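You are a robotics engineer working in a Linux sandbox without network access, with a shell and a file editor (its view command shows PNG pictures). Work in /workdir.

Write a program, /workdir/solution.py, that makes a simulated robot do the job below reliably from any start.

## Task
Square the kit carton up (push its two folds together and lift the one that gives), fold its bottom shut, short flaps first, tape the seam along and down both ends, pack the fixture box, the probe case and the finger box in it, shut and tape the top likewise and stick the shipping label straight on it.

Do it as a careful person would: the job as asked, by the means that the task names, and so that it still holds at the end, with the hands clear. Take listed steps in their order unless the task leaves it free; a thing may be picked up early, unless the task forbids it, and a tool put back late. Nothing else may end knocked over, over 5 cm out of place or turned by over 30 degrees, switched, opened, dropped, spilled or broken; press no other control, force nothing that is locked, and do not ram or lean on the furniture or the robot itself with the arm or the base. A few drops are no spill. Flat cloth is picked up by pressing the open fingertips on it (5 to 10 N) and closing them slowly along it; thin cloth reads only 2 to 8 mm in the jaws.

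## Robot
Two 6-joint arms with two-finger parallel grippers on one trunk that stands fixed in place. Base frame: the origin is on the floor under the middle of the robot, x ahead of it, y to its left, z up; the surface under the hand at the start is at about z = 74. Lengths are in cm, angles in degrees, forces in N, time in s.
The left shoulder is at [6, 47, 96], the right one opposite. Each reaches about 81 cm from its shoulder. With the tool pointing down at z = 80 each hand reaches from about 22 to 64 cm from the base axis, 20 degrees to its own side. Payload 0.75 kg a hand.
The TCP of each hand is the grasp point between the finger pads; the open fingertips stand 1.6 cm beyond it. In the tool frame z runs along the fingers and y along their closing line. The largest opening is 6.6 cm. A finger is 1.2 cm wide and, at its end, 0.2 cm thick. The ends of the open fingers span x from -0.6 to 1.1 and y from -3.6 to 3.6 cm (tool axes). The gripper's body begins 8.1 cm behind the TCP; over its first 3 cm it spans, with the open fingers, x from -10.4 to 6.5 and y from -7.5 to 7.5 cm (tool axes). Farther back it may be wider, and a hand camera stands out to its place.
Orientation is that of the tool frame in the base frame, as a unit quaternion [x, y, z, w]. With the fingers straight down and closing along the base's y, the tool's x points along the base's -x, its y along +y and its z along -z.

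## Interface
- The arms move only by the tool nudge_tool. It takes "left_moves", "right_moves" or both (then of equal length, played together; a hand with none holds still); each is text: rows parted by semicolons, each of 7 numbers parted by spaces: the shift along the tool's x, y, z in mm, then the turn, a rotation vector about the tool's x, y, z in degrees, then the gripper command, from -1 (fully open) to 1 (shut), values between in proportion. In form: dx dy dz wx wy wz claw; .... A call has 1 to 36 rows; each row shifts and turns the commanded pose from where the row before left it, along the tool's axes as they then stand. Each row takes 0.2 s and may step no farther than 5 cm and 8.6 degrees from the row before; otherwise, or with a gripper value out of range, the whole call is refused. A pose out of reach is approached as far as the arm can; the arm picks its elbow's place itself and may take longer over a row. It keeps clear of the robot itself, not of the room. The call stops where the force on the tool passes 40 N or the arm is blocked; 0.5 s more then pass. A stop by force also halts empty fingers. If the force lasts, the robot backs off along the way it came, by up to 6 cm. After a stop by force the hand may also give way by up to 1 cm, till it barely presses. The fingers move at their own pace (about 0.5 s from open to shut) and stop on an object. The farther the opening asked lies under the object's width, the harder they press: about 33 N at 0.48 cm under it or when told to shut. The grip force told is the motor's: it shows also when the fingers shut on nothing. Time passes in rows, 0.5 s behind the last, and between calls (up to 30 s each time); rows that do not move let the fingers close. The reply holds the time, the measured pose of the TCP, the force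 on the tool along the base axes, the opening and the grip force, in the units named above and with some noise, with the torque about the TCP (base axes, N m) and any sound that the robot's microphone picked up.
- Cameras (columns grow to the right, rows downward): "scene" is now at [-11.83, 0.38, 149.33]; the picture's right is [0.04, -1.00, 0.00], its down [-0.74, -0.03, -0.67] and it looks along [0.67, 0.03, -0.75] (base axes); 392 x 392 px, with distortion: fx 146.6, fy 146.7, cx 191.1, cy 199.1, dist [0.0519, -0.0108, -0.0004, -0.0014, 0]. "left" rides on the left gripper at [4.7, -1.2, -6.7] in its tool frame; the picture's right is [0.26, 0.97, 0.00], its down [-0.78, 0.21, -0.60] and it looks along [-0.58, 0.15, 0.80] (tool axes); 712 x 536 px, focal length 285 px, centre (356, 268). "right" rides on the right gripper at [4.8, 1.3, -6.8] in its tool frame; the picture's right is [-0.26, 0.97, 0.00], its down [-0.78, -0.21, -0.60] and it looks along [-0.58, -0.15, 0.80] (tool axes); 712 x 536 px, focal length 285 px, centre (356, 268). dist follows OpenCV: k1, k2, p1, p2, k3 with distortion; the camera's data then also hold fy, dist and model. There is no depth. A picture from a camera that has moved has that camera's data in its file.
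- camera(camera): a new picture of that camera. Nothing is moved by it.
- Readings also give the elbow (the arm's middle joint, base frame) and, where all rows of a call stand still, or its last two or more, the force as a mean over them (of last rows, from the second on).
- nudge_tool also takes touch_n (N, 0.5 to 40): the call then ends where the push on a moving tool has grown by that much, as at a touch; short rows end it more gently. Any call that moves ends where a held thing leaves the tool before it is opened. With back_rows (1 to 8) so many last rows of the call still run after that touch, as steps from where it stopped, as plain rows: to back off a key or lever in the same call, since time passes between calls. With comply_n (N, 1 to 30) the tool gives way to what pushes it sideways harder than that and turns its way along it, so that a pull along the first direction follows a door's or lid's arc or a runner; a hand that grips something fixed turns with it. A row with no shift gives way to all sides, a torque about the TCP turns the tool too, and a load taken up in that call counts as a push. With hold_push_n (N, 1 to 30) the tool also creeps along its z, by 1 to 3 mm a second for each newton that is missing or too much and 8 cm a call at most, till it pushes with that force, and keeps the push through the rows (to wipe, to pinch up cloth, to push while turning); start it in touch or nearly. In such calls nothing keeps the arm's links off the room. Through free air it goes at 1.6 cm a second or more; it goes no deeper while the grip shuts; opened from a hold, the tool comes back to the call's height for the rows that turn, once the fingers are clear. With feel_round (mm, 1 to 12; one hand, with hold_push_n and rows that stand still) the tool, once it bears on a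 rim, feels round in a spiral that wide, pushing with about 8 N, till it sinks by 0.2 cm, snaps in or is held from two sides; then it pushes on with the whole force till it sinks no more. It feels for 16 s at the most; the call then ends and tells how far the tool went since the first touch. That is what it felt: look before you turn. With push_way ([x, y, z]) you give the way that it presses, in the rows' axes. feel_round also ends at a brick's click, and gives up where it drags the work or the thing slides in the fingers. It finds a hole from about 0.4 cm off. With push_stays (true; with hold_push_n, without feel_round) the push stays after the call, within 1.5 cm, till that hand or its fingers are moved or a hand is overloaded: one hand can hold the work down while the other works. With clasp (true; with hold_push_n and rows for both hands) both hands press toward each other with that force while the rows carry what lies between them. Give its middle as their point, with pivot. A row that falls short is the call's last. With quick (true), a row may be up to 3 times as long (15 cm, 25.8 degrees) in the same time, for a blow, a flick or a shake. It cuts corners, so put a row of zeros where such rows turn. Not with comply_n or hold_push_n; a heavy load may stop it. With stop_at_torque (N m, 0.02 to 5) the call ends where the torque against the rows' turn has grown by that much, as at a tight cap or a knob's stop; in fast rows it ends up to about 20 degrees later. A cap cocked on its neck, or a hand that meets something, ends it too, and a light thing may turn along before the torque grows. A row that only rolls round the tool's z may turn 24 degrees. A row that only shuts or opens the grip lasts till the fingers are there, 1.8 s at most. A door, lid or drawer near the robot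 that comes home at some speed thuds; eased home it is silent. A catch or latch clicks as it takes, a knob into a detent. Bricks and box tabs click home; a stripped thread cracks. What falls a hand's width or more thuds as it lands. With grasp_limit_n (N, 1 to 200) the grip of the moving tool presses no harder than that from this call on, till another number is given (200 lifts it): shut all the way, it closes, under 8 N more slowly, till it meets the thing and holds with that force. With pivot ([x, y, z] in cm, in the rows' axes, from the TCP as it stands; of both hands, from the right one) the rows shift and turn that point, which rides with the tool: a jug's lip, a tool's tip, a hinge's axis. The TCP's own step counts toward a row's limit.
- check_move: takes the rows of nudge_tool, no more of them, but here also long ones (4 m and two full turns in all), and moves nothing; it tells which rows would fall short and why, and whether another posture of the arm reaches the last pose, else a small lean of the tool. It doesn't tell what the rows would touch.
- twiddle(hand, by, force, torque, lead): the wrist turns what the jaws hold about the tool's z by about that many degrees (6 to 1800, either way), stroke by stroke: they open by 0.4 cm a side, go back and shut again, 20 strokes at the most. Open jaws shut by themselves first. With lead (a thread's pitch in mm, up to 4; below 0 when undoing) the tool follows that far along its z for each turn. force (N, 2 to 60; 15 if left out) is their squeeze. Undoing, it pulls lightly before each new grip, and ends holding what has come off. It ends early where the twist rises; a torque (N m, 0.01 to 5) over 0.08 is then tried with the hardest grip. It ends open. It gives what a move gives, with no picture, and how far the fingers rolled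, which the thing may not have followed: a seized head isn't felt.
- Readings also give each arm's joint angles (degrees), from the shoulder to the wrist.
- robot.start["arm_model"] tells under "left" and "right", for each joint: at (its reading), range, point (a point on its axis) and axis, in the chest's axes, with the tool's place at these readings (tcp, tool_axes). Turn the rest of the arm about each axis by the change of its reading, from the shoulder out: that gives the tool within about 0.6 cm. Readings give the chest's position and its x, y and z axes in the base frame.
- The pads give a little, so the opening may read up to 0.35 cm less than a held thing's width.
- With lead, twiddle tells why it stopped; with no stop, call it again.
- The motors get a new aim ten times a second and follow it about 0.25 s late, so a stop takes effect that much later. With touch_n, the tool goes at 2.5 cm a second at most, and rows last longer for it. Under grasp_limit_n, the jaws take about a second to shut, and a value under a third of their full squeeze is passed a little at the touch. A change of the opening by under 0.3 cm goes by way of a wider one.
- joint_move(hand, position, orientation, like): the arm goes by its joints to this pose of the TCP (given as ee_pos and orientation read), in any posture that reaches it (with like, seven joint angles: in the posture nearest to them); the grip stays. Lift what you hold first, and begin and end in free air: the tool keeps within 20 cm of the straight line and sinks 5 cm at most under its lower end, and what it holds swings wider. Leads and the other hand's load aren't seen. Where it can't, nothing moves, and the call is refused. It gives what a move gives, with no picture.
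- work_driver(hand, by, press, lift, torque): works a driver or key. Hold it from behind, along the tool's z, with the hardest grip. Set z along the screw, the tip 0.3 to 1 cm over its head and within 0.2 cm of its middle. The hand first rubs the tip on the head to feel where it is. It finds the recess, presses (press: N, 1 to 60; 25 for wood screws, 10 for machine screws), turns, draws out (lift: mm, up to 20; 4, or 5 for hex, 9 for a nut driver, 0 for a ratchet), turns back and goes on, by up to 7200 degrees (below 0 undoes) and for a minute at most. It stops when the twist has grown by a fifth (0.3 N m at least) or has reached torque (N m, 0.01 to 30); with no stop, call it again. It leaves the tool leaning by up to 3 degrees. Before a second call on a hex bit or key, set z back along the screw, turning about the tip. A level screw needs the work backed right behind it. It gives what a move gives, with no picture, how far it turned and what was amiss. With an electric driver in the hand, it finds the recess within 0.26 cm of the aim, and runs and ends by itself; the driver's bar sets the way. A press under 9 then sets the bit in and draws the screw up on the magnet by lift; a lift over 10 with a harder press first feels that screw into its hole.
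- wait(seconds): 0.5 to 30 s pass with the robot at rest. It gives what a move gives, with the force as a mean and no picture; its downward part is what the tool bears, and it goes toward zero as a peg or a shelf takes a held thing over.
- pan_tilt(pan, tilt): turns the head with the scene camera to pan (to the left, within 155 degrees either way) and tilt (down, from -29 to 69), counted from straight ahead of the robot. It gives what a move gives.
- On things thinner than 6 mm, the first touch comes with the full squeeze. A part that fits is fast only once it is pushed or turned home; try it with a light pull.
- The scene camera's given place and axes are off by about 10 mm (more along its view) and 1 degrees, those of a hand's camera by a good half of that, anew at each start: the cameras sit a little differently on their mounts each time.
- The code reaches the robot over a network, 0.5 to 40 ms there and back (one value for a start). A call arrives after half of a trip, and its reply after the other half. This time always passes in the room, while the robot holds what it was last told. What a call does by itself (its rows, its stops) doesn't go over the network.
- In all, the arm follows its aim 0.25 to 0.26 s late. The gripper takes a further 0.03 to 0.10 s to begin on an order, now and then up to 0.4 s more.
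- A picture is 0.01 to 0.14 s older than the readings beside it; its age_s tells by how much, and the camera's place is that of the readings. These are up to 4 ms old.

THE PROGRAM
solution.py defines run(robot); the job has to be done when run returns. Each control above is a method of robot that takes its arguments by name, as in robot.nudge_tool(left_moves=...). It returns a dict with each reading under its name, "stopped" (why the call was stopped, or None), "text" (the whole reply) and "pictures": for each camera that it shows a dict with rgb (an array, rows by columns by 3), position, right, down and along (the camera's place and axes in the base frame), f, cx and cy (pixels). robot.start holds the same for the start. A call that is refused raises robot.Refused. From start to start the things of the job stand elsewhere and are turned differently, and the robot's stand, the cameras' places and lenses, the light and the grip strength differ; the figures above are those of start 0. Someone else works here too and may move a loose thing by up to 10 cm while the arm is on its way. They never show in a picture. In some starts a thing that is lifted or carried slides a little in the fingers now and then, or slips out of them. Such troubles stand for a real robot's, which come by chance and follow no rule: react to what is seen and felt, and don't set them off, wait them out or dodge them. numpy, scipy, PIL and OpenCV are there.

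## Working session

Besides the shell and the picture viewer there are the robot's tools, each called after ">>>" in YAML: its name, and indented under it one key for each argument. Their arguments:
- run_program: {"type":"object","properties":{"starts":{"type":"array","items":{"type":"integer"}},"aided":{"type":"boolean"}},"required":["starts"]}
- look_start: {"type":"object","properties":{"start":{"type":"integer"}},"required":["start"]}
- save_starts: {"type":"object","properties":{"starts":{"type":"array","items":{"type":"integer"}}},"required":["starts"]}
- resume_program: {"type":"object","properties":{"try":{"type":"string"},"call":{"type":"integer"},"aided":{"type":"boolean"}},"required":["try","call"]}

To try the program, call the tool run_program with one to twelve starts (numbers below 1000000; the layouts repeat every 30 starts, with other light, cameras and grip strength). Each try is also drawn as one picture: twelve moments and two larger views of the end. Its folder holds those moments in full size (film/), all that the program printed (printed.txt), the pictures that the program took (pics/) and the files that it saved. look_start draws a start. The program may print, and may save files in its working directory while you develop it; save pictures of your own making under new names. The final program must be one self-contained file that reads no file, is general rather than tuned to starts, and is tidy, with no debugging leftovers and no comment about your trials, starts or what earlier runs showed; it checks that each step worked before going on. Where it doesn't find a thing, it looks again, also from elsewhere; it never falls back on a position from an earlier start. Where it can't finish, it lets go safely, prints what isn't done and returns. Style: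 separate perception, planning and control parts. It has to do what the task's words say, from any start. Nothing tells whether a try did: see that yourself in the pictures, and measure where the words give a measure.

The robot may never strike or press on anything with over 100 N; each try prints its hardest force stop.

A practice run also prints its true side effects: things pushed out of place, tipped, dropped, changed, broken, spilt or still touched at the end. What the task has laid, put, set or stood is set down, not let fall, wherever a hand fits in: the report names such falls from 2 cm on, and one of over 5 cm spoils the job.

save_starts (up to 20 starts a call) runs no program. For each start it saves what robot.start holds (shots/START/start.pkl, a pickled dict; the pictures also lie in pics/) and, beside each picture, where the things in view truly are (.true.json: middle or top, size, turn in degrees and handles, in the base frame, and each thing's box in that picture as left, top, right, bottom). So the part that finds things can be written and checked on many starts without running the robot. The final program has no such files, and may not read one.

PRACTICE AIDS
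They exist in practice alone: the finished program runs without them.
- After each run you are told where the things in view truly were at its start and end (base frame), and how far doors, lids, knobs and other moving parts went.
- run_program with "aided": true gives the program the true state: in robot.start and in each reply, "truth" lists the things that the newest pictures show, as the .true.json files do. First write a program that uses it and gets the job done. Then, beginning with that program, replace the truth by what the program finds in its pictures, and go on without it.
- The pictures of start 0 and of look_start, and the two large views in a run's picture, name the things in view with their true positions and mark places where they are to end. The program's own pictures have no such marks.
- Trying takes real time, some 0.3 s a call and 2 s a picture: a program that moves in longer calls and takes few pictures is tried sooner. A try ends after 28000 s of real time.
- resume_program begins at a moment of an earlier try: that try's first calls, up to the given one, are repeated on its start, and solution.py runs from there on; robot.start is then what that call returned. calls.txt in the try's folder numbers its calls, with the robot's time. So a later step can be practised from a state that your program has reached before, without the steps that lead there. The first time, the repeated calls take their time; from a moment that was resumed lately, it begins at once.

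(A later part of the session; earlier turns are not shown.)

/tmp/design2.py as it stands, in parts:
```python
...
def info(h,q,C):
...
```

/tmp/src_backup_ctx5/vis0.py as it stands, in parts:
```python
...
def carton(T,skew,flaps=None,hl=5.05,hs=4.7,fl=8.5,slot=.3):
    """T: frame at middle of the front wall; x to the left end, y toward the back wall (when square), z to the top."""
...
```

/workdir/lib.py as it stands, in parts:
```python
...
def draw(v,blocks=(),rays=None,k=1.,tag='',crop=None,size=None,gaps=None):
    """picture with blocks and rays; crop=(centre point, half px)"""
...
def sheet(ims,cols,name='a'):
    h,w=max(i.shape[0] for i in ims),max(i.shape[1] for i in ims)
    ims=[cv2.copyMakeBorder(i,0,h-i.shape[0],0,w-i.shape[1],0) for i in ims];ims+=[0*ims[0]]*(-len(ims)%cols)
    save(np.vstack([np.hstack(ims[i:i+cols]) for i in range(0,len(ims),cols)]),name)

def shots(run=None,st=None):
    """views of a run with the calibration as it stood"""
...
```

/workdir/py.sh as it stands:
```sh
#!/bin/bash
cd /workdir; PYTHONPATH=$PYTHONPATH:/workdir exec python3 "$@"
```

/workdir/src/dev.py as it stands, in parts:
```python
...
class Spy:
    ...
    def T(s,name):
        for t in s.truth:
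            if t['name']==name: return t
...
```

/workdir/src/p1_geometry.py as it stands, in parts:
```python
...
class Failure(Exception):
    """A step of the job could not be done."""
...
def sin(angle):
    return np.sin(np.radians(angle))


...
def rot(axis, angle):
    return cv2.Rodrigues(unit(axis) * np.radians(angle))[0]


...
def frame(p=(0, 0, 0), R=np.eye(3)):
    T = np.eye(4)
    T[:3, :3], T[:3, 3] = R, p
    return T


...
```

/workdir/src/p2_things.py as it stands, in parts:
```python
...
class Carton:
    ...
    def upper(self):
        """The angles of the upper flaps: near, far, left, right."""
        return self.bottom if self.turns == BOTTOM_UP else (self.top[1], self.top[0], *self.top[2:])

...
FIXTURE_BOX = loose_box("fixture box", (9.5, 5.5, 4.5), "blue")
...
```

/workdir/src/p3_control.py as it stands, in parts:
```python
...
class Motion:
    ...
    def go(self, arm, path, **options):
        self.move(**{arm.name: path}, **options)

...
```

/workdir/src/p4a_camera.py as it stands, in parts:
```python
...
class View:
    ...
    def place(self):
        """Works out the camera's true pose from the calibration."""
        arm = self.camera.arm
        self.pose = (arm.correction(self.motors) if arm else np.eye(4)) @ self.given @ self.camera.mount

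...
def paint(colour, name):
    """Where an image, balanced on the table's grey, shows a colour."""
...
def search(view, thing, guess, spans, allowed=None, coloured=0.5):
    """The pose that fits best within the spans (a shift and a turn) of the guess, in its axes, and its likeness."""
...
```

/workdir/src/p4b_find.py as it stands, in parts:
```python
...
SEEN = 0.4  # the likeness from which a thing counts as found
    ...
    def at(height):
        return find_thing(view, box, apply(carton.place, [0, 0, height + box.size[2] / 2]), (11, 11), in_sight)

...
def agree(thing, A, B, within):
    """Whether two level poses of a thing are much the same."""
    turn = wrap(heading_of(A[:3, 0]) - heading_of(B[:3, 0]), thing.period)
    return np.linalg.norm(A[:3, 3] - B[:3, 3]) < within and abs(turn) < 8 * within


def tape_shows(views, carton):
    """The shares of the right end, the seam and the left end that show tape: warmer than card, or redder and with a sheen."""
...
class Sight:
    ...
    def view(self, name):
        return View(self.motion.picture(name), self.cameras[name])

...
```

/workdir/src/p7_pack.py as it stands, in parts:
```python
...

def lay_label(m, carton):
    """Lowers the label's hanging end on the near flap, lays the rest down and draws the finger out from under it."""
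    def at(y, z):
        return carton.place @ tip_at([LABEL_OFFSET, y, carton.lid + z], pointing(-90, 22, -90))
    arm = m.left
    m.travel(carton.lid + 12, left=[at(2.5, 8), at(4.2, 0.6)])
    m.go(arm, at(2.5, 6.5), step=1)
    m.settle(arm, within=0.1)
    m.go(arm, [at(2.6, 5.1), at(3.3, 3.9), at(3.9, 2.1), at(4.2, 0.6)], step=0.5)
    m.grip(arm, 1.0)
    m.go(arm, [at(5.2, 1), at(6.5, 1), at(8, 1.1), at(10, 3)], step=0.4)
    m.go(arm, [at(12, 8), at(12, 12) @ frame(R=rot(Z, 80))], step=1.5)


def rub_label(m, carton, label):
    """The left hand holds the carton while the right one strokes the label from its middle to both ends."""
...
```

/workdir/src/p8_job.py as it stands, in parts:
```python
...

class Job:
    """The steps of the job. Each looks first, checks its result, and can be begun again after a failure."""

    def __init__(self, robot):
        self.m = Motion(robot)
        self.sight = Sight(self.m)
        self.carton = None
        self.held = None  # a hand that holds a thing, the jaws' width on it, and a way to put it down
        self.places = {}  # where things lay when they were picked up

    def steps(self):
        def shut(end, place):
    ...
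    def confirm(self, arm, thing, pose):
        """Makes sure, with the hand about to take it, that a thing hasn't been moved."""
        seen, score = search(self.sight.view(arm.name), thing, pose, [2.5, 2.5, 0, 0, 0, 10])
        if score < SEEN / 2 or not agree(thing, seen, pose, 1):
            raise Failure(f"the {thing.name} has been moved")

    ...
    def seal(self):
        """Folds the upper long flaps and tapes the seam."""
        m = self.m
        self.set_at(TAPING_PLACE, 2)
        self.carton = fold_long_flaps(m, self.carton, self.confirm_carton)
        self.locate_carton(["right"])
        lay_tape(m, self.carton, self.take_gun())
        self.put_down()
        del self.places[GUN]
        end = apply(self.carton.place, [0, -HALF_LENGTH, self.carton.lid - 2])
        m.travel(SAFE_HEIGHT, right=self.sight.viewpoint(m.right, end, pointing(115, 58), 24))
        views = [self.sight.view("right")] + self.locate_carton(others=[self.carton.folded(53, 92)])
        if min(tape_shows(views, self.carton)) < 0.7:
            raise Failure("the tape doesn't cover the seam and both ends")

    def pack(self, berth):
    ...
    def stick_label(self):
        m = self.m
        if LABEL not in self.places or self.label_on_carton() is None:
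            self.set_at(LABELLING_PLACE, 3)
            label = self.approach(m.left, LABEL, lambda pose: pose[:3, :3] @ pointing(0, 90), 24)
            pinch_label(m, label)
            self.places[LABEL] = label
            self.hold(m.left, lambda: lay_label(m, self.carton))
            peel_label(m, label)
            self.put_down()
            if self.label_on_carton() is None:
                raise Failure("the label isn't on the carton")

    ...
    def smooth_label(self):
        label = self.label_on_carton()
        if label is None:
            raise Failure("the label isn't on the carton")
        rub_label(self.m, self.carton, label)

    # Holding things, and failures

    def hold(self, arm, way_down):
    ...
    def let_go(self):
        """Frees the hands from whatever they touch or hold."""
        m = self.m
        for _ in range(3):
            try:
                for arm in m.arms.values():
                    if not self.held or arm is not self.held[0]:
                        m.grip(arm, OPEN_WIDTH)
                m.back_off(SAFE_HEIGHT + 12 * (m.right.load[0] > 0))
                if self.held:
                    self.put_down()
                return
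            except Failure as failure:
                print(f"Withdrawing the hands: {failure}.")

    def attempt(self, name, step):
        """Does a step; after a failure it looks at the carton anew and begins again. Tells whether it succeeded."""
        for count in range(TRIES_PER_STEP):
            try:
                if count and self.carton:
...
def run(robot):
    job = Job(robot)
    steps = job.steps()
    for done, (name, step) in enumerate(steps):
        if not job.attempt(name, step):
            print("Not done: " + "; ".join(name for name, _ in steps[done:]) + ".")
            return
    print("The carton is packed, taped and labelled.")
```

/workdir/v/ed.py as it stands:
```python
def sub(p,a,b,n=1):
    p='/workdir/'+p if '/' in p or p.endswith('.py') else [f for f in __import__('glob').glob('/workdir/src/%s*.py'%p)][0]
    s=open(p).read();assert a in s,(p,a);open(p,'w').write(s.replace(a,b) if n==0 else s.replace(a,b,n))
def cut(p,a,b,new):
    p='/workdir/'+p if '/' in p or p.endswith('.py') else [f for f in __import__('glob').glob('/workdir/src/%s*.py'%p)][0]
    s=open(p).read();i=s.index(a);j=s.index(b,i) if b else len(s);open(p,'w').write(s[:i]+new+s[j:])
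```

```bash
cd /workdir; grep -n "class Failure" -A3 src/p*.py; cat > e.py <<'E'
from ed import *
sub('p8','''        seen, score = search(self.sight.view(arm.name), thing, pose, [2.5, 2.5, 0, 0, 0, 10])
        if score < SEEN / 2 or not agree(thing, seen, pose, 1):
''','''        view = self.sight.view(arm.name)
        here, around = (search(view, thing, pose, [span, span, 0, 0, 0, 3 * span], coloured=0.25)[1] for span in (0.7, 4))
        if here < max(0.25, around - 0.04):
''')
sub('p8','''        if min(tape_shows(views, self.carton)) < 0.7:
            raise Failure("the tape doesn't cover the seam and both ends")
''','''        if min(self.carton.upper[:2]) < 75:
            raise Failure("the tape doesn't hold the flaps")
        if min(tape_shows(views, self.carton)) < 0.7:
            raise Flaw("the tape isn't seen all along the seam and on both ends", tries=3)
''')
sub('p8','''        rub_label(self.m, self.carton, label)
''','''        rub_label(self.m, self.carton, label)
        if abs(label[:3, 0] @ self.carton.place[:3, 0]) > sin(5):
            raise Flaw("the label sits askew", tries=1)
''')
sub('p8','''            except Failure as failure:
                print(f"Trying to {name}: {failure}.")
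                self.let_go()
''','''            except Failure as failure:
                print(f"Trying to {name}: {failure}.")
                if isinstance(failure, Flaw) and count + 1 >= failure.tries:
                    self.flaws.append(str(failure))
                    return True
                self.let_go()
''')
sub('p8','''        self.places = {}  # where things lay when they were picked up
''','''        self.places = {}  # where things lay when they were picked up
        self.flaws = []
''')
sub('p8','''class Job:
''','''class Flaw(Failure):
    """A poor result that doesn't bar the later steps, and is put up with after some tries."""

    def __init__(self, text, tries):
        super().__init__(text)
        self.tries = tries


class Job:
''')
cut('p8','''    for done, (name, step) in enumerate(steps):''','''    print("The carton is packed, taped and labelled.")''','''    while steps and job.attempt(*steps[0]):
        del steps[0]
    undone = job.flaws + [name for name, _ in steps]
''')
sub('p8','''    print("The carton is packed, taped and labelled.")''','''    print(f"Not done: {'; '.join(undone)}." if undone else "The carton is packed, taped and labelled.")''')
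sub('p8','lambda: lay_label(m, self.carton))','lambda: lay_label(m, self.carton, self.confirm_carton))')
sub('p7','def lay_label(m, carton):','def lay_label(m, carton, ready):')
sub('p7','''    m.go(arm, at(2.5, 6.5), step=1)
''','''    ready()
    m.go(arm, at(2.5, 6.5), step=1)
''')
E
PYTHONPATH=v python3 e.py; tail -22 src/p8_job.py; cat v/ed.py; cat sum.sh; cat mk.sh
```

```text
src/p1_geometry.py:9:class Failure(Exception):
src/p1_geometry.py-10-    """A step of the job could not be done."""
src/p1_geometry.py-11-
src/p1_geometry.py-12-
        for count in range(TRIES_PER_STEP):
            try:
                if count and self.carton:
                    self.locate_carton(others=self.carton.variants())
                step()
                return True
            except Failure as failure:
                print(f"Trying to {name}: {failure}.")
                if isinstance(failure, Flaw) and count + 1 >= failure.tries:
                    self.flaws.append(str(failure))
                    return True
                self.let_go()
        return False


def run(robot):
    job = Job(robot)
    steps = job.steps()
    while steps and job.attempt(*steps[0]):
        del steps[0]
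    undone = job.flaws + [name for name, _ in steps]
    print(f"Not done: {'; '.join(undone)}." if undone else "The carton is packed, taped and labelled.")
def sub(p,a,b,n=1):
    p='/workdir/'+p if '/' in p or p.endswith('.py') else [f for f in __import__('glob').glob('/workdir/src/%s*.py'%p)][0]
    s=open(p).read();assert a in s,(p,a);open(p,'w').write(s.replace(a,b) if n==0 else s.replace(a,b,n))
def cut(p,a,b,new):
    p='/workdir/'+p if '/' in p or p.endswith('.py') else [f for f in __import__('glob').glob('/workdir/src/%s*.py'%p)][0]
    s=open(p).read();i=s.index(a);j=s.index(b,i) if b else len(s);open(p,'w').write(s[:i]+new+s[j:])
#!/bin/bash
# sum.sh n [pattern]: summary of the last n runs
cd /workdir
for R in $(ls -d runs/*/ | sort | tail -n ${1:-1}); do echo "== $R $(grep -o 'grip [0-9.]*' $R/log.txt | head -1) $(tail -n 1 $R/log.txt)"
awk -v pat="${2:-zzzz}" '/^STEP/{s=$0;n=0;next} /FAIL|AUDIT|Trace|Error| ! |  tape / || $0~pat{ if($0~/arms [12]\.[0-9] apart$/ || $0~/margin [1-4] at.*step [0-9]$/ || $0~/heard: (rip|snap)(, (rip|snap))*$/ || $0~/tape \[1. 1. 1.\]/) next; if(n==0)print s; n++; if(n<7||$0~/FAIL/)print substr($0,1,190)}' $R/log.txt; grep -v "^Trying" $R/printed.txt | tail -n 4 | cut -c1-150; done
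#!/bin/bash
# mk.sh 'python settings' [checkpoint.pkl]   (dev build);  mk.sh final  (plain build)
cd /workdir
if [ "$1" = final ]; then cat src/p[0-9]*.py > solution.py; else
if [ -n "$2" ]; then ST="STATE='$(base64 -w0 $2)'"; else ST="STATE=None"; fi
(cat src/p[0-9]*.py src/dev.py; echo "$ST"; echo "$1") > solution.py; fi
python3 -m py_compile solution.py
```

```bash
cd /workdir; ./mk.sh 'TRIES=6'
```

```text
(no output)
```

>>> run_program:
  starts: [2,4,5,6,8,9,10,11]
  aided: true

```text
start 2: the program ran to its end; ended at 1298 s after 787 calls; force stops 0; side effects: none; picture: runs/082_start2/film.png
truly, at the start (base frame, cm): kit carton middle [44.2, 4.8, 74.2], turned -90.0 degrees; fixture box middle [34.3, 25.4, 76.2], turned -97.0 degrees; kit carton inside top [39.8, 4.8, 82.8], turned -90.0 degrees; probe case middle [43.4, 35.6, 75.4], turned -76.0 degrees; finger box middle [30.8, -30.6, 75.7], turned -71.0 degrees; shipping label middle [55.4, 30.3, 81.5], turned -106.0 degrees; kit carton back bottom flap middle [34.8, -12.2, 75.2], turned to 0.0 degrees (shut 90.0, open 0.0); kit carton front bottom flap middle [34.9, 4.8, 74.2], turned to 0.0 degrees (shut 90.0, open 0.0); kit carton left bottom flap middle [35.3, 8.3, 74.9], turned to 0.0 degrees (shut 90.0, open 0.0); kit carton back wall middle [44.1, -12.2, 75.2], turned to 178.0 degrees (shut 90.0, open 0.0); kit carton left wall middle [44.3, 8.3, 74.9], turned to 2.0 degrees (shut 90.0, open 0.0); kit carton back top flap middle [53.5, -12.3, 75.2], turned to 0.0 degrees (shut 90.0, open 0.0); kit carton front top flap middle [53.6, 4.7, 74.2], turned to 0.0 degrees (shut 90.0, open 0.0); kit carton left top flap middle [53.2, 8.2, 74.9], turned to 0.0 degrees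 (shut 90.0, open 0.0); label feeder middle [57.9, 29.5, 77.7], turned -106.0 degrees; red tape gun middle [50.8, -38.3, 76.9], turned 33.0 degrees
truly, at the end (base frame, cm): kit carton middle [44.0, -6.0, 79.2], turned -47.0 degrees; shipping label middle [55.4, 30.3, 81.5], turned -106.0 degrees; kit carton left top flap middle [32.7, -6.4, 83.8], turned to 91.7 degrees (shut 90.0, open 0.0); kit carton front top flap middle [40.9, -9.0, 84.3], turned to 90.3 degrees (shut 90.0, open 0.0); kit carton back top flap middle [35.0, -15.4, 84.3], turned to 90.3 degrees (shut 90.0, open 0.0); kit carton left wall middle [29.6, -3.3, 79.2], turned to 87.8 degrees (shut 90.0, open 0.0); kit carton right top flap middle [43.2, -18.0, 83.8], turned to 91.8 degrees (shut 90.0, open 0.0); kit carton back wall middle [31.8, -18.4, 79.2], turned to 92.2 degrees (shut 90.0, open 0.0); kit carton right wall middle [46.3, -21.1, 79.2], turned to 87.8 degrees (shut 90.0, open 0.0); red tape gun middle [41.3, -31.7, 76.9], turned 20.0 degrees
truly, parts that move: kit carton back bottom flap turns from 90 (shut) to 0 (open) degrees: 0 at the start, -4.6 to 90.3 on the way, 90 at the end; kit carton front bottom flap turns from 90 (shut) to 0 (open) degrees: 0 at the start, -1.4 to 90.3 on the way, 90 at the end; kit carton left bottom flap turns from 90 (shut) to 0 (open) degrees: 0 at the start, 0 to 172 on the way, 89.8 at the end; kit carton back wall turns from 90 (shut) to 0 (open) degrees: 178 at the start, 87.9 to 178 on the way, 92.2 at the end; kit carton left wall turns from 90 (shut) to 0 (open) degrees: 2 at the start, 2 to 92.1 on the way, 87.8 at the end; kit carton back top flap turns from 90 (shut) to 0 (open) degrees: 0 at the start, -34.8 to 90.3 on the way,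 90.3 at the end; kit carton front top flap turns from 90 (shut) to 0 (open) degrees: 0 at the start, -38.3 to 90.3 on the way, 90.3 at the end; kit carton left top flap turns from 90 (shut) to 0 (open) degrees: 0 at the start, 0 to 172 on the way, 91.7 at the end
Trying to shut and tape the top: a move was stopped (stopped in row 14 (right hand): the held thing left the tool; the commanded pose is now the measured one).
Trying to shut and tape the top: the tape gun isn't to be found.
Trying to shut and tape the top: the tape gun isn't to be found.
Trying to shut and tape the top: the tape gun isn't to be found.
Trying to shut and tape the top: the tape gun isn't to be found.
Not done: shut and tape the top; set the carton straight; stick the label on; rub the label down; withdraw the hands.

start 4: the program ran to its end; ended at 1134 s after 636 calls; force stops 0; side effects: none; picture: runs/082_start4/film.png
truly, at the start (base frame, cm): kit carton middle [48.0, 3.5, 74.2], turned -90.0 degrees; fixture box middle [36.4, 29.2, 76.2], turned -59.0 degrees; kit carton inside top [43.5, 3.5, 82.8], turned -90.0 degrees; probe case middle [53.0, 30.6, 75.4], turned -175.0 degrees; finger box middle [36.5, -32.3, 75.7], turned -88.0 degrees; shipping label middle [64.3, 28.8, 81.5], turned -95.0 degrees; kit carton back bottom flap middle [38.6, -13.5, 75.2], turned to 0.0 degrees (shut 90.0, open 0.0); kit carton back wall middle [48.0, -13.5, 75.2], turned to 178.0 degrees (shut 90.0, open 0.0); kit carton front bottom flap middle [38.6, 3.5, 74.2], turned to 0.0 degrees (shut 90.0, open 0.0); kit carton left bottom flap middle [39.0, 7.0, 74.9], turned to 0.0 degrees (shut 90.0, open 0.0); kit carton left wall middle [48.0, 7.0, 74.9], turned to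 2.0 degrees (shut 90.0, open 0.0); kit carton back top flap middle [57.4, -13.5, 75.2], turned to 0.0 degrees (shut 90.0, open 0.0); kit carton front top flap middle [57.4, 3.5, 74.2], turned to 0.0 degrees (shut 90.0, open 0.0); kit carton left top flap middle [57.0, 7.0, 74.9], turned to 0.0 degrees (shut 90.0, open 0.0); red tape gun middle [53.8, -38.7, 76.9], turned 34.0 degrees; label feeder middle [66.9, 28.6, 77.7], turned -95.0 degrees
truly, at the end (base frame, cm): kit carton middle [48.8, -4.7, 79.2], turned -78.0 degrees; shipping label middle [36.2, -8.1, 84.5], turned -168.0 degrees; kit carton right top flap middle [41.9, -14.6, 83.8], turned to 90.9 degrees (shut 90.0, open 0.0); kit carton right wall middle [42.9, -18.7, 79.2], turned to 87.7 degrees (shut 90.0, open 0.0); kit carton back top flap middle [36.2, -8.0, 84.3], turned to 90.0 degrees (shut 90.0, open 0.0); kit carton back wall middle [32.0, -8.9, 79.2], turned to 92.3 degrees (shut 90.0, open 0.0); kit carton front top flap middle [44.6, -5.6, 84.3], turned to 90.3 degrees (shut 90.0, open 0.0); kit carton left wall middle [37.9, 5.1, 79.2], turned to 87.7 degrees (shut 90.0, open 0.0); kit carton left top flap middle [38.9, 0.9, 83.9], turned to 90.6 degrees (shut 90.0, open 0.0); red tape gun middle [53.3, -39.4, 76.9], turned 35.0 degrees; label feeder middle [66.9, 28.6, 77.7], turned -95.0 degrees
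truly, parts that move: kit carton back bottom flap turns from 90 (shut) to 0 (open) degrees: 0 at the start, -4.6 to 90.3 on the way, 90 at the end; kit carton back wall turns from 90 (shut) to 0 (open) degrees: 178 at the start, 87.9 to 178 on the way, 92.3 at the end; kit carton front bottom flap turns from 90 (shut) to 0 (open) degrees: 0 at the start, -1.4 to 90.3 on the way, 90.1 at the end; kit carton left bottom flap turns from 90 (shut) to 0 (open) degrees: 0 at the start, 0 to 172 on the way, 89.8 at the end; kit carton left wall turns from 90 (shut) to 0 (open) degrees: 2 at the start, 2 to 92.1 on the way, 87.7 at the end; kit carton back top flap turns from 90 (shut) to 0 (open) degrees: 0 at the start, -35.1 to 90.3 on the way, 90 at the end; kit carton front top flap turns from 90 (shut) to 0 (open) degrees: 0 at the start, -34.8 to 90.3 on the way, 90.3 at the end; kit carton left top flap turns from 90 (shut) to 0 (open) degrees: 0 at the start, 0 to 172 on the way, 90.6 at the end
The carton is packed, taped and labelled.

start 5: the program ran to its end; ended at 1174 s after 668 calls; force stops 0; side effects: none; picture: runs/082_start5/film.png
truly, at the start (base frame, cm): kit carton middle [48.0, 3.5, 74.2], turned -90.0 degrees; fixture box middle [46.4, 29.7, 76.2], turned 93.0 degrees; kit carton inside top [43.5, 3.5, 82.8], turned -90.0 degrees; probe case middle [35.0, 26.7, 75.4], turned -150.0 degrees; finger box middle [39.9, -30.5, 75.7], turned -97.0 degrees; shipping label middle [57.6, 31.2, 81.5], turned -79.0 degrees; kit carton left bottom flap middle [39.0, 7.0, 74.9], turned to 0.0 degrees (shut 90.0, open 0.0); kit carton left wall middle [48.0, 7.0, 74.9], turned to 2.0 degrees (shut 90.0, open 0.0); kit carton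 back bottom flap middle [38.6, -13.5, 75.2], turned to 0.0 degrees (shut 90.0, open 0.0); kit carton front bottom flap middle [38.6, 3.5, 74.2], turned to 0.0 degrees (shut 90.0, open 0.0); label feeder middle [60.1, 31.7, 77.7], turned -79.0 degrees; kit carton left top flap middle [57.0, 7.0, 74.9], turned to 0.0 degrees (shut 90.0, open 0.0); kit carton back wall middle [48.0, -13.5, 75.2], turned to 178.0 degrees (shut 90.0, open 0.0); kit carton front top flap middle [57.4, 3.5, 74.2], turned to 0.0 degrees (shut 90.0, open 0.0); kit carton back top flap middle [57.4, -13.5, 75.2], turned to 0.0 degrees (shut 90.0, open 0.0)
truly, at the end (base frame, cm): kit carton middle [49.3, -4.0, 79.2], turned -78.0 degrees; shipping label middle [36.8, -7.4, 84.5], turned -168.0 degrees; kit carton right top flap middle [42.4, -13.8, 83.8], turned to 91.4 degrees (shut 90.0, open 0.0); kit carton right wall middle [43.5, -18.0, 79.2], turned to 87.7 degrees (shut 90.0, open 0.0); kit carton back top flap middle [36.7, -7.3, 84.3], turned to 90.1 degrees (shut 90.0, open 0.0); kit carton back wall middle [32.5, -8.3, 79.2], turned to 92.3 degrees (shut 90.0, open 0.0); kit carton front top flap middle [45.1, -4.9, 84.3], turned to 90.3 degrees (shut 90.0, open 0.0); kit carton left wall middle [38.3, 5.8, 79.2], turned to 87.7 degrees (shut 90.0, open 0.0); red tape gun middle [49.4, -39.0, 76.9], turned -5.0 degrees; kit carton left top flap middle [39.4, 1.6, 83.8], turned to 91.2 degrees (shut 90.0, open 0.0); label feeder middle [60.1, 31.7, 77.7], turned -79.0 degrees
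truly, parts that move: kit carton left bottom flap turns from 90 (shut) to 0 (open) degrees: 0 at the start, 0 to 172 on the way, 89.7 at the end; kit carton left wall turns from 90 (shut) to 0 (open) degrees: 2 at the start, 2 to 92.1 on the way, 87.7 at the end; kit carton back bottom flap turns from 90 (shut) to 0 (open) degrees: 0 at the start, -4.3 to 90.3 on the way, 90 at the end; kit carton front bottom flap turns from 90 (shut) to 0 (open) degrees: 0 at the start, -1.4 to 90.4 on the way, 90.1 at the end; kit carton left top flap turns from 90 (shut) to 0 (open) degrees: 0 at the start, 0 to 172 on the way, 91.2 at the end; kit carton back wall turns from 90 (shut) to 0 (open) degrees: 178 at the start, 87.9 to 178 on the way, 92.3 at the end; kit carton front top flap turns from 90 (shut) to 0 (open) degrees: 0 at the start, -36.1 to 90.3 on the way, 90.3 at the end; kit carton back top flap turns from 90 (shut) to 0 (open) degrees: 0 at the start, -36.9 to 90.3 on the way, 90.1 at the end
Trying to pack the fixture box: the fixture box isn't in the jaws.
The carton is packed, taped and labelled.

start 6: the program ran to its end; ended at 1390 s after 761 calls; force stops 0; side effects: none; picture: runs/082_start6/film.png
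truly, at the start (base frame, cm): kit carton middle [48.0, -1.5, 74.2], turned -90.0 degrees; fixture box middle [36.8, 32.4, 76.2], turned 82.0 degrees; kit carton inside top [43.5, -1.5, 82.8], turned -90.0 degrees; probe case middle [48.6, 26.2, 75.4], turned -110.0 degrees; finger box middle [35.6, -42.4, 75.7], turned -61.0 degrees; shipping label middle [59.6, 26.5, 81.5], turned -79.0 degrees; kit carton left bottom flap middle [39.0, 2.0, 74.9], turned to 0.0 degrees (shut 90.0, open 0.0); kit carton left wall middle [48.0, 2.0, 74.9], turned to 2.0 degrees (shut 90.0, open 0.0); kit carton front bottom flap middle [38.6, -1.5, 74.2], turned to 0.0 degrees (shut 90.0, open 0.0); label feeder middle [62.2, 27.0, 77.7], turned -79.0 degrees; kit carton left top flap middle [57.0, 2.0, 74.9], turned to 0.0 degrees (shut 90.0, open 0.0); kit carton back bottom flap middle [38.6, -18.5, 75.2], turned to 0.0 degrees (shut 90.0, open 0.0); kit carton front top flap middle [57.4, -1.5, 74.2], turned to 0.0 degrees (shut 90.0, open 0.0); kit carton back wall middle [48.0, -18.5, 75.2], turned to 178.0 degrees (shut 90.0, open 0.0)
truly, at the end (base frame, cm): kit carton middle [49.1, -3.9, 79.2], turned -76.0 degrees; shipping label middle [36.8, -7.4, 84.5], turned -167.0 degrees; kit carton right top flap middle [42.4, -13.9, 83.9], turned to 90.5 degrees (shut 90.0, open 0.0); kit carton right wall middle [43.6, -18.1, 79.2], turned to 87.7 degrees (shut 90.0, open 0.0); kit carton back top flap middle [36.5, -7.6, 84.3], turned to 90.0 degrees (shut 90.0, open 0.0); kit carton back wall middle [32.4, -8.6, 79.2], turned to 92.3 degrees (shut 90.0, open 0.0); kit carton front top flap middle [44.9, -4.9, 84.3], turned to 90.3 degrees (shut 90.0, open 0.0); kit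 carton left wall middle [37.8, 5.6, 79.2], turned to 87.7 degrees (shut 90.0, open 0.0); kit carton left top flap middle [39.0, 1.4, 83.9], turned to 90.7 degrees (shut 90.0, open 0.0); label feeder middle [62.2, 27.0, 77.7], turned -79.0 degrees; red tape gun middle [59.7, -47.5, 76.9], turned 13.0 degrees
truly, parts that move: kit carton left bottom flap turns from 90 (shut) to 0 (open) degrees: 0 at the start, 0 to 172 on the way, 89.7 at the end; kit carton left wall turns from 90 (shut) to 0 (open) degrees: 2 at the start, 2 to 92.1 on the way, 87.7 at the end; kit carton front bottom flap turns from 90 (shut) to 0 (open) degrees: 0 at the start, -1.4 to 90.4 on the way, 90.1 at the end; kit carton left top flap turns from 90 (shut) to 0 (open) degrees: 0 at the start, 0 to 172 on the way, 90.7 at the end; kit carton back bottom flap turns from 90 (shut) to 0 (open) degrees: 0 at the start, -4.3 to 90.4 on the way, 90 at the end; kit carton front top flap turns from 90 (shut) to 0 (open) degrees: 0 at the start, -35.6 to 90.3 on the way, 90.3 at the end; kit carton back wall turns from 90 (shut) to 0 (open) degrees: 178 at the start, 87.9 to 178 on the way, 92.3 at the end; kit carton back top flap turns from 90 (shut) to 0 (open) degrees: 0 at the start, -35.2 to 90.3 on the way, 90 at the end
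Trying to shut and tape the bottom: the carton doesn't look as it should.
The carton is packed, taped and labelled.

start 8: the program ran to its end; ended at 1302 s after 730 calls; force stops 0; side effects: none; picture: runs/082_start8/film.png
truly, at the start (base frame, cm): kit carton middle [48.0, 3.5, 74.2], turned -90.0 degrees; fixture box middle [35.9, 26.4, 76.2], turned -101.0 degrees; kit carton inside top [43.5, 3.5, 82.8], turned -90.0 degrees; probe case middle [46.9, 32.0, 75.4], turned -60.0 degrees; finger box middle [34.9, -33.8, 75.7], turned -106.0 degrees; shipping label middle [58.9, 26.4, 81.5], turned -114.0 degrees; kit carton back bottom flap middle [38.6, -13.5, 75.2], turned to 0.0 degrees (shut 90.0, open 0.0); label feeder middle [61.2, 25.4, 77.7], turned -114.0 degrees; kit carton front bottom flap middle [38.6, 3.5, 74.2], turned to 0.0 degrees (shut 90.0, open 0.0); kit carton left bottom flap middle [39.0, 7.0, 74.9], turned to 0.0 degrees (shut 90.0, open 0.0); kit carton left wall middle [48.0, 7.0, 74.9], turned to 2.0 degrees (shut 90.0, open 0.0); kit carton back wall middle [48.0, -13.5, 75.2], turned to 178.0 degrees (shut 90.0, open 0.0); kit carton left top flap middle [57.0, 7.0, 74.9], turned to 0.0 degrees (shut 90.0, open 0.0); kit carton front top flap middle [57.4, 3.5, 74.2], turned to 0.0 degrees (shut 90.0, open 0.0); kit carton back top flap middle [57.4, -13.5, 75.2], turned to 0.0 degrees (shut 90.0, open 0.0)
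truly, at the end (base frame, cm): kit carton middle [49.3, -3.6, 79.2], turned -77.0 degrees; shipping label middle [37.0, -7.0, 84.5], turned -167.0 degrees; kit carton right top flap middle [42.6, -13.6, 83.9], turned to 90.8 degrees (shut 90.0, open 0.0); kit carton right wall middle [43.8, -17.8, 79.2], turned to 87.7 degrees (shut 90.0, open 0.0); kit carton back top flap middle [36.8, -7.3, 84.3], turned to 90.0 degrees (shut 90.0, open 0.0); kit carton back wall middle [32.6, -8.3, 79.2], turned to 92.3 degrees (shut 90.0, open 0.0); kit carton left wall middle [38.1, 5.9, 79.2], turned to 87.7 degrees (shut 90.0, open 0.0); kit carton front top flap middle [45.1, -4.6, 84.3], turned to 90.3 degrees (shut 90.0, open 0.0); kit carton left top flap middle [39.3, 1.7, 83.9], turned to 90.6 degrees (shut 90.0, open 0.0); red tape gun middle [53.4, -43.0, 76.9], turned -8.0 degrees; label feeder middle [61.2, 25.4, 77.7], turned -114.0 degrees
truly, parts that move: kit carton back bottom flap turns from 90 (shut) to 0 (open) degrees: 0 at the start, -5 to 90.9 on the way, 90 at the end; kit carton front bottom flap turns from 90 (shut) to 0 (open) degrees: 0 at the start, -1.4 to 90.4 on the way, 90.1 at the end; kit carton left bottom flap turns from 90 (shut) to 0 (open) degrees: 0 at the start, 0 to 172 on the way, 89.8 at the end; kit carton left wall turns from 90 (shut) to 0 (open) degrees: 2 at the start, 2 to 92.1 on the way, 87.7 at the end; kit carton back wall turns from 90 (shut) to 0 (open) degrees: 178 at the start, 87.9 to 178 on the way, 92.3 at the end; kit carton left top flap turns from 90 (shut) to 0 (open) degrees: 0 at the start, 0 to 172 on the way, 90.6 at the end; kit carton front top flap turns from 90 (shut) to 0 (open) degrees: 0 at the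 start, -35.9 to 90.3 on the way, 90.3 at the end; kit carton back top flap turns from 90 (shut) to 0 (open) degrees: 0 at the start, -36.8 to 90.3 on the way, 90 at the end
Trying to shut and tape the bottom: the tape isn't seen all along the seam and on both ends.
The carton is packed, taped and labelled.

start 9: the program ran to its end; ended at 958 s after 561 calls; force stops 0; side effects: none; picture: runs/082_start9/film.png
truly, at the start (base frame, cm): kit carton middle [43.0, 8.5, 74.2], turned -90.0 degrees; fixture box middle [34.2, 31.4, 76.2], turned 97.0 degrees; kit carton inside top [38.5, 8.5, 82.8], turned -90.0 degrees; probe case middle [46.7, 25.4, 75.4], turned -162.0 degrees; finger box middle [32.1, -30.0, 75.7], turned -98.0 degrees; shipping label middle [55.8, 38.9, 81.5], turned -90.0 degrees; kit carton back bottom flap middle [33.6, -8.5, 75.2], turned to 0.0 degrees (shut 90.0, open 0.0); kit carton back wall middle [43.0, -8.5, 75.2], turned to 178.0 degrees (shut 90.0, open 0.0); kit carton front bottom flap middle [33.6, 8.5, 74.2], turned to 0.0 degrees (shut 90.0, open 0.0); kit carton left bottom flap middle [34.0, 12.0, 74.9], turned to 0.0 degrees (shut 90.0, open 0.0); label feeder middle [58.4, 38.9, 77.7], turned -90.0 degrees; kit carton left wall middle [43.0, 12.0, 74.9], turned to 2.0 degrees (shut 90.0, open 0.0); kit carton back top flap middle [52.4, -8.5, 75.2], turned to 0.0 degrees (shut 90.0, open 0.0); kit carton front top flap middle [52.4, 8.5, 74.2], turned to 0.0 degrees (shut 90.0, open 0.0); kit carton left top flap middle [52.0, 12.0, 74.9], turned to 0.0 degrees (shut 90.0, open 0.0)
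truly, at the end (base frame, cm): kit carton middle [45.2, -2.6, 79.2], turned -94.0 degrees; fixture box middle [34.2, 31.4, 76.2], turned 97.0 degrees; probe case middle [47.0, 15.2, 76.1], turned -168.0 degrees; finger box middle [32.1, -30.0, 75.7], turned -98.0 degrees; shipping label middle [55.8, 38.9, 81.5], turned -90.0 degrees; kit carton left top flap middle [37.4, 9.8, 88.2], turned to -0.0 degrees (shut 90.0, open 0.0); kit carton right top flap middle [35.7, -14.5, 88.2], turned to 0.1 degrees (shut 90.0, open 0.0); kit carton front top flap middle [46.4, -2.7, 88.5], turned to -15.4 degrees (shut 90.0, open 0.0); kit carton left wall middle [37.4, 9.8, 79.2], turned to 87.7 degrees (shut 90.0, open 0.0); kit carton back top flap middle [26.8, -2.0, 88.5], turned to -14.9 degrees (shut 90.0, open 0.0); kit carton right wall middle [35.7, -14.5, 79.2], turned to 87.7 degrees (shut 90.0, open 0.0); kit carton left bottom flap middle [37.2, 5.5, 74.6], turned to 89.9 degrees (shut 90.0, open 0.0); label feeder middle [58.4, 38.9, 77.7], turned -90.0 degrees; kit carton front bottom flap middle [40.9, -2.3, 74.2], turned to 90.2 degrees (shut 90.0, open 0.0); kit carton back wall middle [27.9, -2.1, 79.2], turned to 92.3 degrees (shut 90.0, open 0.0); kit carton right bottom flap middle [35.8, -10.2, 74.6], turned to 89.9 degrees (shut 90.0, open 0.0)
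truly, parts that move: kit carton back bottom flap turns from 90 (shut) to 0 (open) degrees: 0 at the start, -4.7 to 90.3 on the way, 90.1 at the end; kit carton back wall turns from 90 (shut) to 0 (open) degrees: 178 at the start, 87.9 to 178 on the way, 92.3 at the end; kit carton front bottom flap turns from 90 (shut) to 0 (open) degrees: 0 at the start, -1.4 to 90.4 on the way, 90.2 at the end; kit carton left bottom flap turns from 90 (shut) to 0 (open) degrees: 0 at the start, 0 to 172 on the way, 89.9 at the end; kit carton left wall turns from 90 (shut) to 0 (open) degrees: 2 at the start, 2 to 92.1 on the way, 87.7 at the end; kit carton back top flap turns from 90 (shut) to 0 (open) degrees: 0 at the start, -36.2 to 5 on the way, -14.9 at the end; kit carton front top flap turns from 90 (shut) to 0 (open) degrees: 0 at the start, -37.1 to 1.3 on the way, -15.4 at the end; kit carton left top flap turns from 90 (shut) to 0 (open) degrees: 0 at the start, 0 to 0 on the way, -0 at the end
Trying to pack the probe case: the probe case lay on its side, and had to be tipped over first.
Trying to pack the probe case: the probe case lay on its side, and had to be tipped over first.
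Trying to pack the probe case: the probe case isn't in the jaws.
Trying to pack the probe case: the probe case has been moved.
Trying to pack the probe case: the probe case has been moved.
Not done: pack the probe case; pack the finger box; pack the fixture box; fold the top's short flaps; shut and tape the top; set the carton straight; stick the label on; rub the label down; withdraw the hands.

start 10: the program ran to its end; ended at 923 s after 576 calls; force stops 0; side effects: none; picture: runs/082_start10/film.png
truly, at the start (base frame, cm): kit carton middle [39.9, 7.1, 74.2], turned -91.0 degrees; fixture box middle [35.8, 29.2, 76.2], turned 106.0 degrees; kit carton inside top [35.5, 7.2, 82.8], turned -91.0 degrees; probe case middle [33.3, 42.1, 75.4], turned -151.0 degrees; finger box middle [31.8, -29.6, 75.7], turned -83.0 degrees; shipping label middle [59.4, 30.9, 81.5], turned -99.0 degrees; kit carton back bottom flap middle [30.2, -9.7, 75.2], turned to 0.0 degrees (shut 90.0, open 0.0); kit carton back wall middle [39.6, -9.9, 75.2], turned to 178.0 degrees (shut 90.0, open 0.0); kit carton front bottom flap middle [30.6, 7.3, 74.2], turned to 0.0 degrees (shut 90.0, open 0.0); kit carton left bottom flap middle [31.0, 10.8, 74.9], turned to 0.0 degrees (shut 90.0, open 0.0); label feeder middle [62.0, 30.5, 77.7], turned -99.0 degrees; kit carton left wall middle [40.0, 10.6, 74.9], turned to 2.0 degrees (shut 90.0, open 0.0); kit carton back top flap middle [49.0, -10.1, 75.2], turned to 0.0 degrees (shut 90.0, open 0.0); kit carton left top flap middle [49.0, 10.4, 74.9], turned to 0.0 degrees (shut 90.0, open 0.0); kit carton front top flap middle [49.3, 6.9, 74.2], turned to 0.0 degrees (shut 90.0, open 0.0)
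truly, at the end (base frame, cm): kit carton middle [46.0, -2.8, 79.2], turned -95.0 degrees; fixture box middle [35.8, 29.2, 76.2], turned 106.0 degrees; probe case middle [33.8, -2.3, 76.1], turned 83.0 degrees; finger box middle [40.0, -2.6, 76.4], turned 83.0 degrees; shipping label middle [59.4, 30.9, 81.5], turned -99.0 degrees; kit carton left top flap middle [38.4, 9.8, 88.2], turned to 0.0 degrees (shut 90.0, open 0.0); kit carton right top flap middle [36.2, -14.4, 88.2], turned to -0.0 degrees (shut 90.0, open 0.0); kit carton left wall middle [38.4, 9.8, 79.2], turned to 87.7 degrees (shut 90.0, open 0.0); kit carton right wall middle [36.2, -14.4, 79.2], turned to 87.7 degrees (shut 90.0, open 0.0); kit carton back top flap middle [27.4, -1.7, 88.5], turned to -15.9 degrees (shut 90.0, open 0.0); label feeder middle [62.0, 30.5, 77.7], turned -99.0 degrees; kit carton front top flap middle [47.1, -2.9, 88.5], turned to -15.6 degrees (shut 90.0, open 0.0); kit carton left bottom flap middle [38.2, 5.5, 74.6], turned to 89.9 degrees (shut 90.0, open 0.0); kit carton right bottom flap middle [36.4, -10.1, 74.6], turned to 89.9 degrees (shut 90.0, open 0.0); red tape gun middle [51.9, -38.7, 76.9], turned 13.0 degrees; kit carton back wall middle [28.6, -1.8, 79.2], turned to 92.3 degrees (shut 90.0, open 0.0)
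truly, parts that move: kit carton back bottom flap turns from 90 (shut) to 0 (open) degrees: 0 at the start, -4.4 to 90.3 on the way, 90.1 at the end; kit carton back wall turns from 90 (shut) to 0 (open) degrees: 178 at the start, 87.6 to 178 on the way, 92.3 at the end; kit carton front bottom flap turns from 90 (shut) to 0 (open) degrees: 0 at the start, -1.4 to 90.3 on the way, 90.1 at the end; kit carton left bottom flap turns from 90 (shut) to 0 (open) degrees: 0 at the start, 0 to 172 on the way, 89.9 at the end; kit carton left wall turns from 90 (shut) to 0 (open) degrees: 2 at the start, 2 to 92.4 on the way, 87.7 at the end; kit carton back top flap turns from 90 (shut) to 0 (open) degrees: 0 at the start, -38.1 to 5.6 on the way, -15.9 at the end; kit carton left top flap turns from 90 (shut) to 0 (open) degrees: 0 at the start, 0 to 0 on the way, 0 at the end; kit carton front top flap turns from 90 (shut) to 0 (open) degrees: 0 at the start, -37.5 to 1.4 on the way, -15.6 at the end
Trying to pack the fixture box: the fixture box has been moved.
Trying to pack the fixture box: the fixture box has been moved.
Trying to pack the fixture box: the fixture box has been moved.
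Trying to pack the fixture box: the fixture box has been moved.
Trying to pack the fixture box: the fixture box has been moved.
Not done: pack the fixture box; fold the top's short flaps; shut and tape the top; set the carton straight; stick the label on; rub the label down; withdraw the hands.

start 11: the program ran to its end; ended at 1106 s after 650 calls; force stops 0; side effects: none; picture: runs/082_start11/film.png
truly, at the start (base frame, cm): kit carton middle [39.0, 8.5, 74.2], turned -91.0 degrees; fixture box middle [31.0, 36.6, 76.2], turned -55.0 degrees; kit carton inside top [34.5, 8.5, 82.8], turned -91.0 degrees; probe case middle [43.6, 28.7, 75.4], turned 118.0 degrees; finger box middle [34.0, -33.5, 75.7], turned -83.0 degrees; shipping label middle [60.6, 26.5, 81.5], turned -114.0 degrees; kit carton back wall middle [38.8, -8.5, 75.2], turned to 178.0 degrees (shut 90.0, open 0.0); kit carton back bottom flap middle [29.4, -8.4, 75.2], turned to 0.0 degrees (shut 90.0, open 0.0); kit carton front bottom flap middle [29.6, 8.6, 74.2], turned to 0.0 degrees (shut 90.0, open 0.0); kit carton left wall middle [39.0, 12.0, 74.9], turned to 2.0 degrees (shut 90.0, open 0.0); kit carton back top flap middle [48.2, -8.6, 75.2], turned to 0.0 degrees (shut 90.0, open 0.0); kit carton left bottom flap middle [30.0, 12.1, 74.9], turned to 0.0 degrees (shut 90.0, open 0.0); kit carton front top flap middle [48.4, 8.4, 74.2], turned to 0.0 degrees (shut 90.0, open 0.0); kit carton left top flap middle [48.0, 11.9, 74.9], turned to 0.0 degrees (shut 90.0, open 0.0); label feeder middle [62.9, 25.5, 77.7], turned -114.0 degrees
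truly, at the end (base frame, cm): kit carton middle [49.3, -3.7, 79.2], turned -77.0 degrees; shipping label middle [37.0, -7.0, 84.5], turned -167.0 degrees; kit carton right top flap middle [42.6, -13.7, 83.8], turned to 90.9 degrees (shut 90.0, open 0.0); kit carton right wall middle [43.7, -17.9, 79.2], turned to 87.7 degrees (shut 90.0, open 0.0); kit carton back top flap middle [36.7, -7.3, 84.3], turned to 90.0 degrees (shut 90.0, open 0.0); kit carton back wall middle [32.5, -8.3, 79.2], turned to 92.3 degrees (shut 90.0, open 0.0); kit carton front top flap middle [45.1, -4.7, 84.3], turned to 90.3 degrees (shut 90.0, open 0.0); kit carton left wall middle [38.1, 5.9, 79.2], turned to 87.7 degrees (shut 90.0, open 0.0); kit carton left top flap middle [39.3, 1.7, 83.8], turned to 90.9 degrees (shut 90.0, open 0.0); red tape gun middle [54.3, -34.5, 76.9], turned -7.0 degrees; label feeder middle [62.9, 25.5, 77.7], turned -114.0 degrees
truly, parts that move: kit carton back wall turns from 90 (shut) to 0 (open) degrees: 178 at the start, 87.9 to 178 on the way, 92.3 at the end; kit carton back bottom flap turns from 90 (shut) to 0 (open) degrees: 0 at the start, -4.7 to 90.3 on the way, 90 at the end; kit carton front bottom flap turns from 90 (shut) to 0 (open) degrees: 0 at the start, -1.4 to 90.4 on the way, 90 at the end; kit carton left wall turns from 90 (shut) to 0 (open) degrees: 2 at the start, 2 to 92.1 on the way, 87.7 at the end; kit carton back top flap turns from 90 (shut) to 0 (open) degrees: 0 at the start, -38.7 to 90.3 on the way, 90 at the end; kit carton left bottom flap turns from 90 (shut) to 0 (open) degrees: 0 at the start, 0 to 172 on the way, 89.8 at the end; kit carton front top flap turns from 90 (shut) to 0 (open) degrees: 0 at the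 start, -34 to 90.3 on the way, 90.3 at the end; kit carton left top flap turns from 90 (shut) to 0 (open) degrees: 0 at the start, 0 to 172 on the way, 90.9 at the end
The carton is packed, taped and labelled.
```

```bash
cd /workdir; ./sum.sh 8
```

```text
== runs/082_start10/ grip 28.4 calls 576 t 922.6 cpu 73
STEP 1 square the carton up call 38 t=82
   AUDIT #53 left body z 75.0
   AUDIT #56 left body z 75.0
STEP 10 pack the fixture box call 397 t=712
FAIL the fixture box has been moved
STEP 10 pack the fixture box call 434 t=754
FAIL the fixture box has been moved
STEP 10 pack the fixture box call 467 t=794
FAIL the fixture box has been moved
STEP 10 pack the fixture box call 504 t=838
FAIL the fixture box has been moved
STEP 10 pack the fixture box call 547 t=886
FAIL the fixture box has been moved
Not done: pack the fixture box; fold the top's short flaps; shut and tape the top; set the carton straight; stick the label on; rub the label down; wi
== runs/082_start11/ grip 27.0 calls 650 t 1105.9 cpu 59
STEP 1 square the carton up call 38 t=80
   AUDIT #52 left body z 75.0
   AUDIT #53 left body z 75.0
   AUDIT #56 left body z 75.0
STEP 12 shut and tape the top call 468 t=790
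   AUDIT #477 right margin 3 at [ 50.  13. 126. -45.   3.  47.] step 19
   AUDIT #525 left margin 10 at [ 62.  24. 103.  -2.  10.   4.] step 48
The carton is packed, taped and labelled.
== runs/082_start2/ grip 24.8 calls 787 t 1297.5 cpu 151
STEP 1 square the carton up call 38 t=82
   AUDIT #53 left body z 74.9
   AUDIT #56 left body z 74.9
STEP 12 shut and tape the top call 469 t=803
   AUDIT #481 right margin 2 at [ 49.  12. 126. -29.   2.  29.] step 15
   AUDIT #523 left margin 9 at [ 59.  24. 104.  31.   9. -34.] step 47
   #536 ! stopped in row 14 (right hand): the held thing left the tool; the commanded pose is now the measured one
FAIL a move was stopped (stopped in row 14 (right hand): the held thing left the tool; the commanded pose is now the measured one)
STEP 12 shut and tape the top call 549 t=979
FAIL the tape gun isn't to be found
STEP 12 shut and tape the top call 608 t=1059
FAIL the tape gun isn't to be found
STEP 12 shut and tape the top call 667 t=1139
FAIL the tape gun isn't to be found
STEP 12 shut and tape the top call 729 t=1220
FAIL the tape gun isn't to be found
Not done: shut and tape the top; set the carton straight; stick the label on; rub the label down; withdraw the hands.
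== runs/082_start4/ grip 31.9 calls 636 t 1134.0 cpu 59
STEP 1 square the carton up call 38 t=80
   AUDIT #55 left body z 74.8
   AUDIT #58 left body z 74.8
STEP 12 shut and tape the top call 463 t=791
   AUDIT #475 right margin 2 at [ 49.  13. 126. -25.   2.  25.] step 13
   AUDIT #522 left margin 9 at [ 59.  24. 104.  36.   9. -39.] step 49
The carton is packed, taped and labelled.
== runs/082_start5/ grip 23.6 calls 668 t 1173.8 cpu 68
STEP 1 square the carton up call 38 t=83
   AUDIT #52 left body z 74.7
   AUDIT #55 left body z 74.7
STEP 10 pack the fixture box call 398 t=692
FAIL the fixture box isn't in the jaws
STEP 12 shut and tape the top call 511 t=858
   AUDIT #521 right margin 2 at [ 49.  12. 126. -24.   2.  25.] step 13
   AUDIT #562 left margin 9 at [ 59.  24. 104.  34.   9. -37.] step 49
The carton is packed, taped and labelled.
== runs/082_start6/ grip 24.2 calls 761 t 1390.2 cpu 91
STEP 4 shut and tape the bottom call 110 t=222
FAIL the carton doesn't look as it should
STEP 12 shut and tape the top call 589 t=1042
   AUDIT #598 right margin 2 at [ 49.  13. 126. -31.   2.  32.] step 16
   AUDIT #654 left margin 9 at [ 59.  24. 104.  35.   9. -39.] step 47
The carton is packed, taped and labelled.
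== runs/082_start8/ grip 29.4 calls 730 t 1301.7 cpu 76
STEP 1 square the carton up call 38 t=81
   AUDIT #52 left body z 74.8
   AUDIT #55 left body z 74.8
STEP 4 shut and tape the bottom call 115 t=232
  tape [1.   0.12 0.  ]
FAIL the tape isn't seen all along the seam and on both ends
STEP 12 shut and tape the top call 562 t=990
   AUDIT #571 right margin 2 at [ 49.  13. 125. -27.   2.  28.] step 13
   AUDIT #622 left margin 10 at [ 59.  24. 104.  37.  10. -41.] step 47
The carton is packed, taped and labelled.
== runs/082_start9/ grip 25.0 calls 561 t 957.8 cpu 91
STEP 1 square the carton up call 38 t=81
   AUDIT #52 left body z 74.6
   AUDIT #55 left body z 74.6
STEP 8 pack the probe case call 275 t=552
FAIL the probe case lay on its side, and had to be tipped over first
STEP 8 pack the probe case call 321 t=616
FAIL the probe case lay on its side, and had to be tipped over first
STEP 8 pack the probe case call 396 t=716
FAIL the probe case isn't in the jaws
STEP 8 pack the probe case call 455 t=793
FAIL the probe case has been moved
STEP 8 pack the probe case call 511 t=874
FAIL the probe case has been moved
Not done: pack the probe case; pack the finger box; pack the fixture box; fold the top's short flaps; shut and tape the top; set the carton straight; 
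```

```bash
cd /workdir; grep "STEP 10" -A5 runs/082_start10/log.txt | grep see | cut -c1-150 | head -8; cat > t1.py <<'E'
from lib import *
V=shots('runs/082_start10');ims=[]
C=[v for v in V if v.info['by'][-1]=='confirm'][-5:]
for v in C[:2]:
    t=v.T['fixture box'];pose=frame(t['centre'],rot(Z,t['yaw']))
    ims.append(draw(v,[(pose,FIXTURE_BOX.size/2)],k=.6,tag=v.n))
ims.append(cv2.resize(np.dstack([255*paint(v.colour,'blue').astype(np.uint8)]*3),None,fx=.6,fy=.6))
sheet(ims,3)
E
./py.sh t1.py
```

```text
  #408 see fixture box scene 0.84 [35.5 29.1 76.2] -73 t0 | ([35.8, 29.2, 76.2], 106.0, 0)
  #416 see fixture box hand 0.75 [35.7 29.  76.2] -74 t0 | ([35.8, 29.2, 76.2], 106.0, 0)
  #422 see fixture box hand 0.35 [35.6 29.2 76.2] -74 t0 | ([35.8, 29.2, 76.2], 106.0, 0)
  #422 see fixture box hand 0.44 [36.4 26.5 76.2] -74 t0 | ([35.8, 29.2, 76.2], 106.0, 0)
  #444 see fixture box scene 0.84 [35.4 29.  76.2] -73 t0 | ([35.8, 29.2, 76.2], 106.0, 0)
  #449 see fixture box hand 0.73 [35.7 29.1 76.2] -74 t0 | ([35.8, 29.2, 76.2], 106.0, 0)
  #454 see fixture box hand 0.37 [35.6 29.1 76.2] -74 t0 | ([35.8, 29.2, 76.2], 106.0, 0)
  #454 see fixture box hand 0.42 [36.3 26.8 76.2] -74 t0 | ([35.8, 29.2, 76.2], 106.0, 0)
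```

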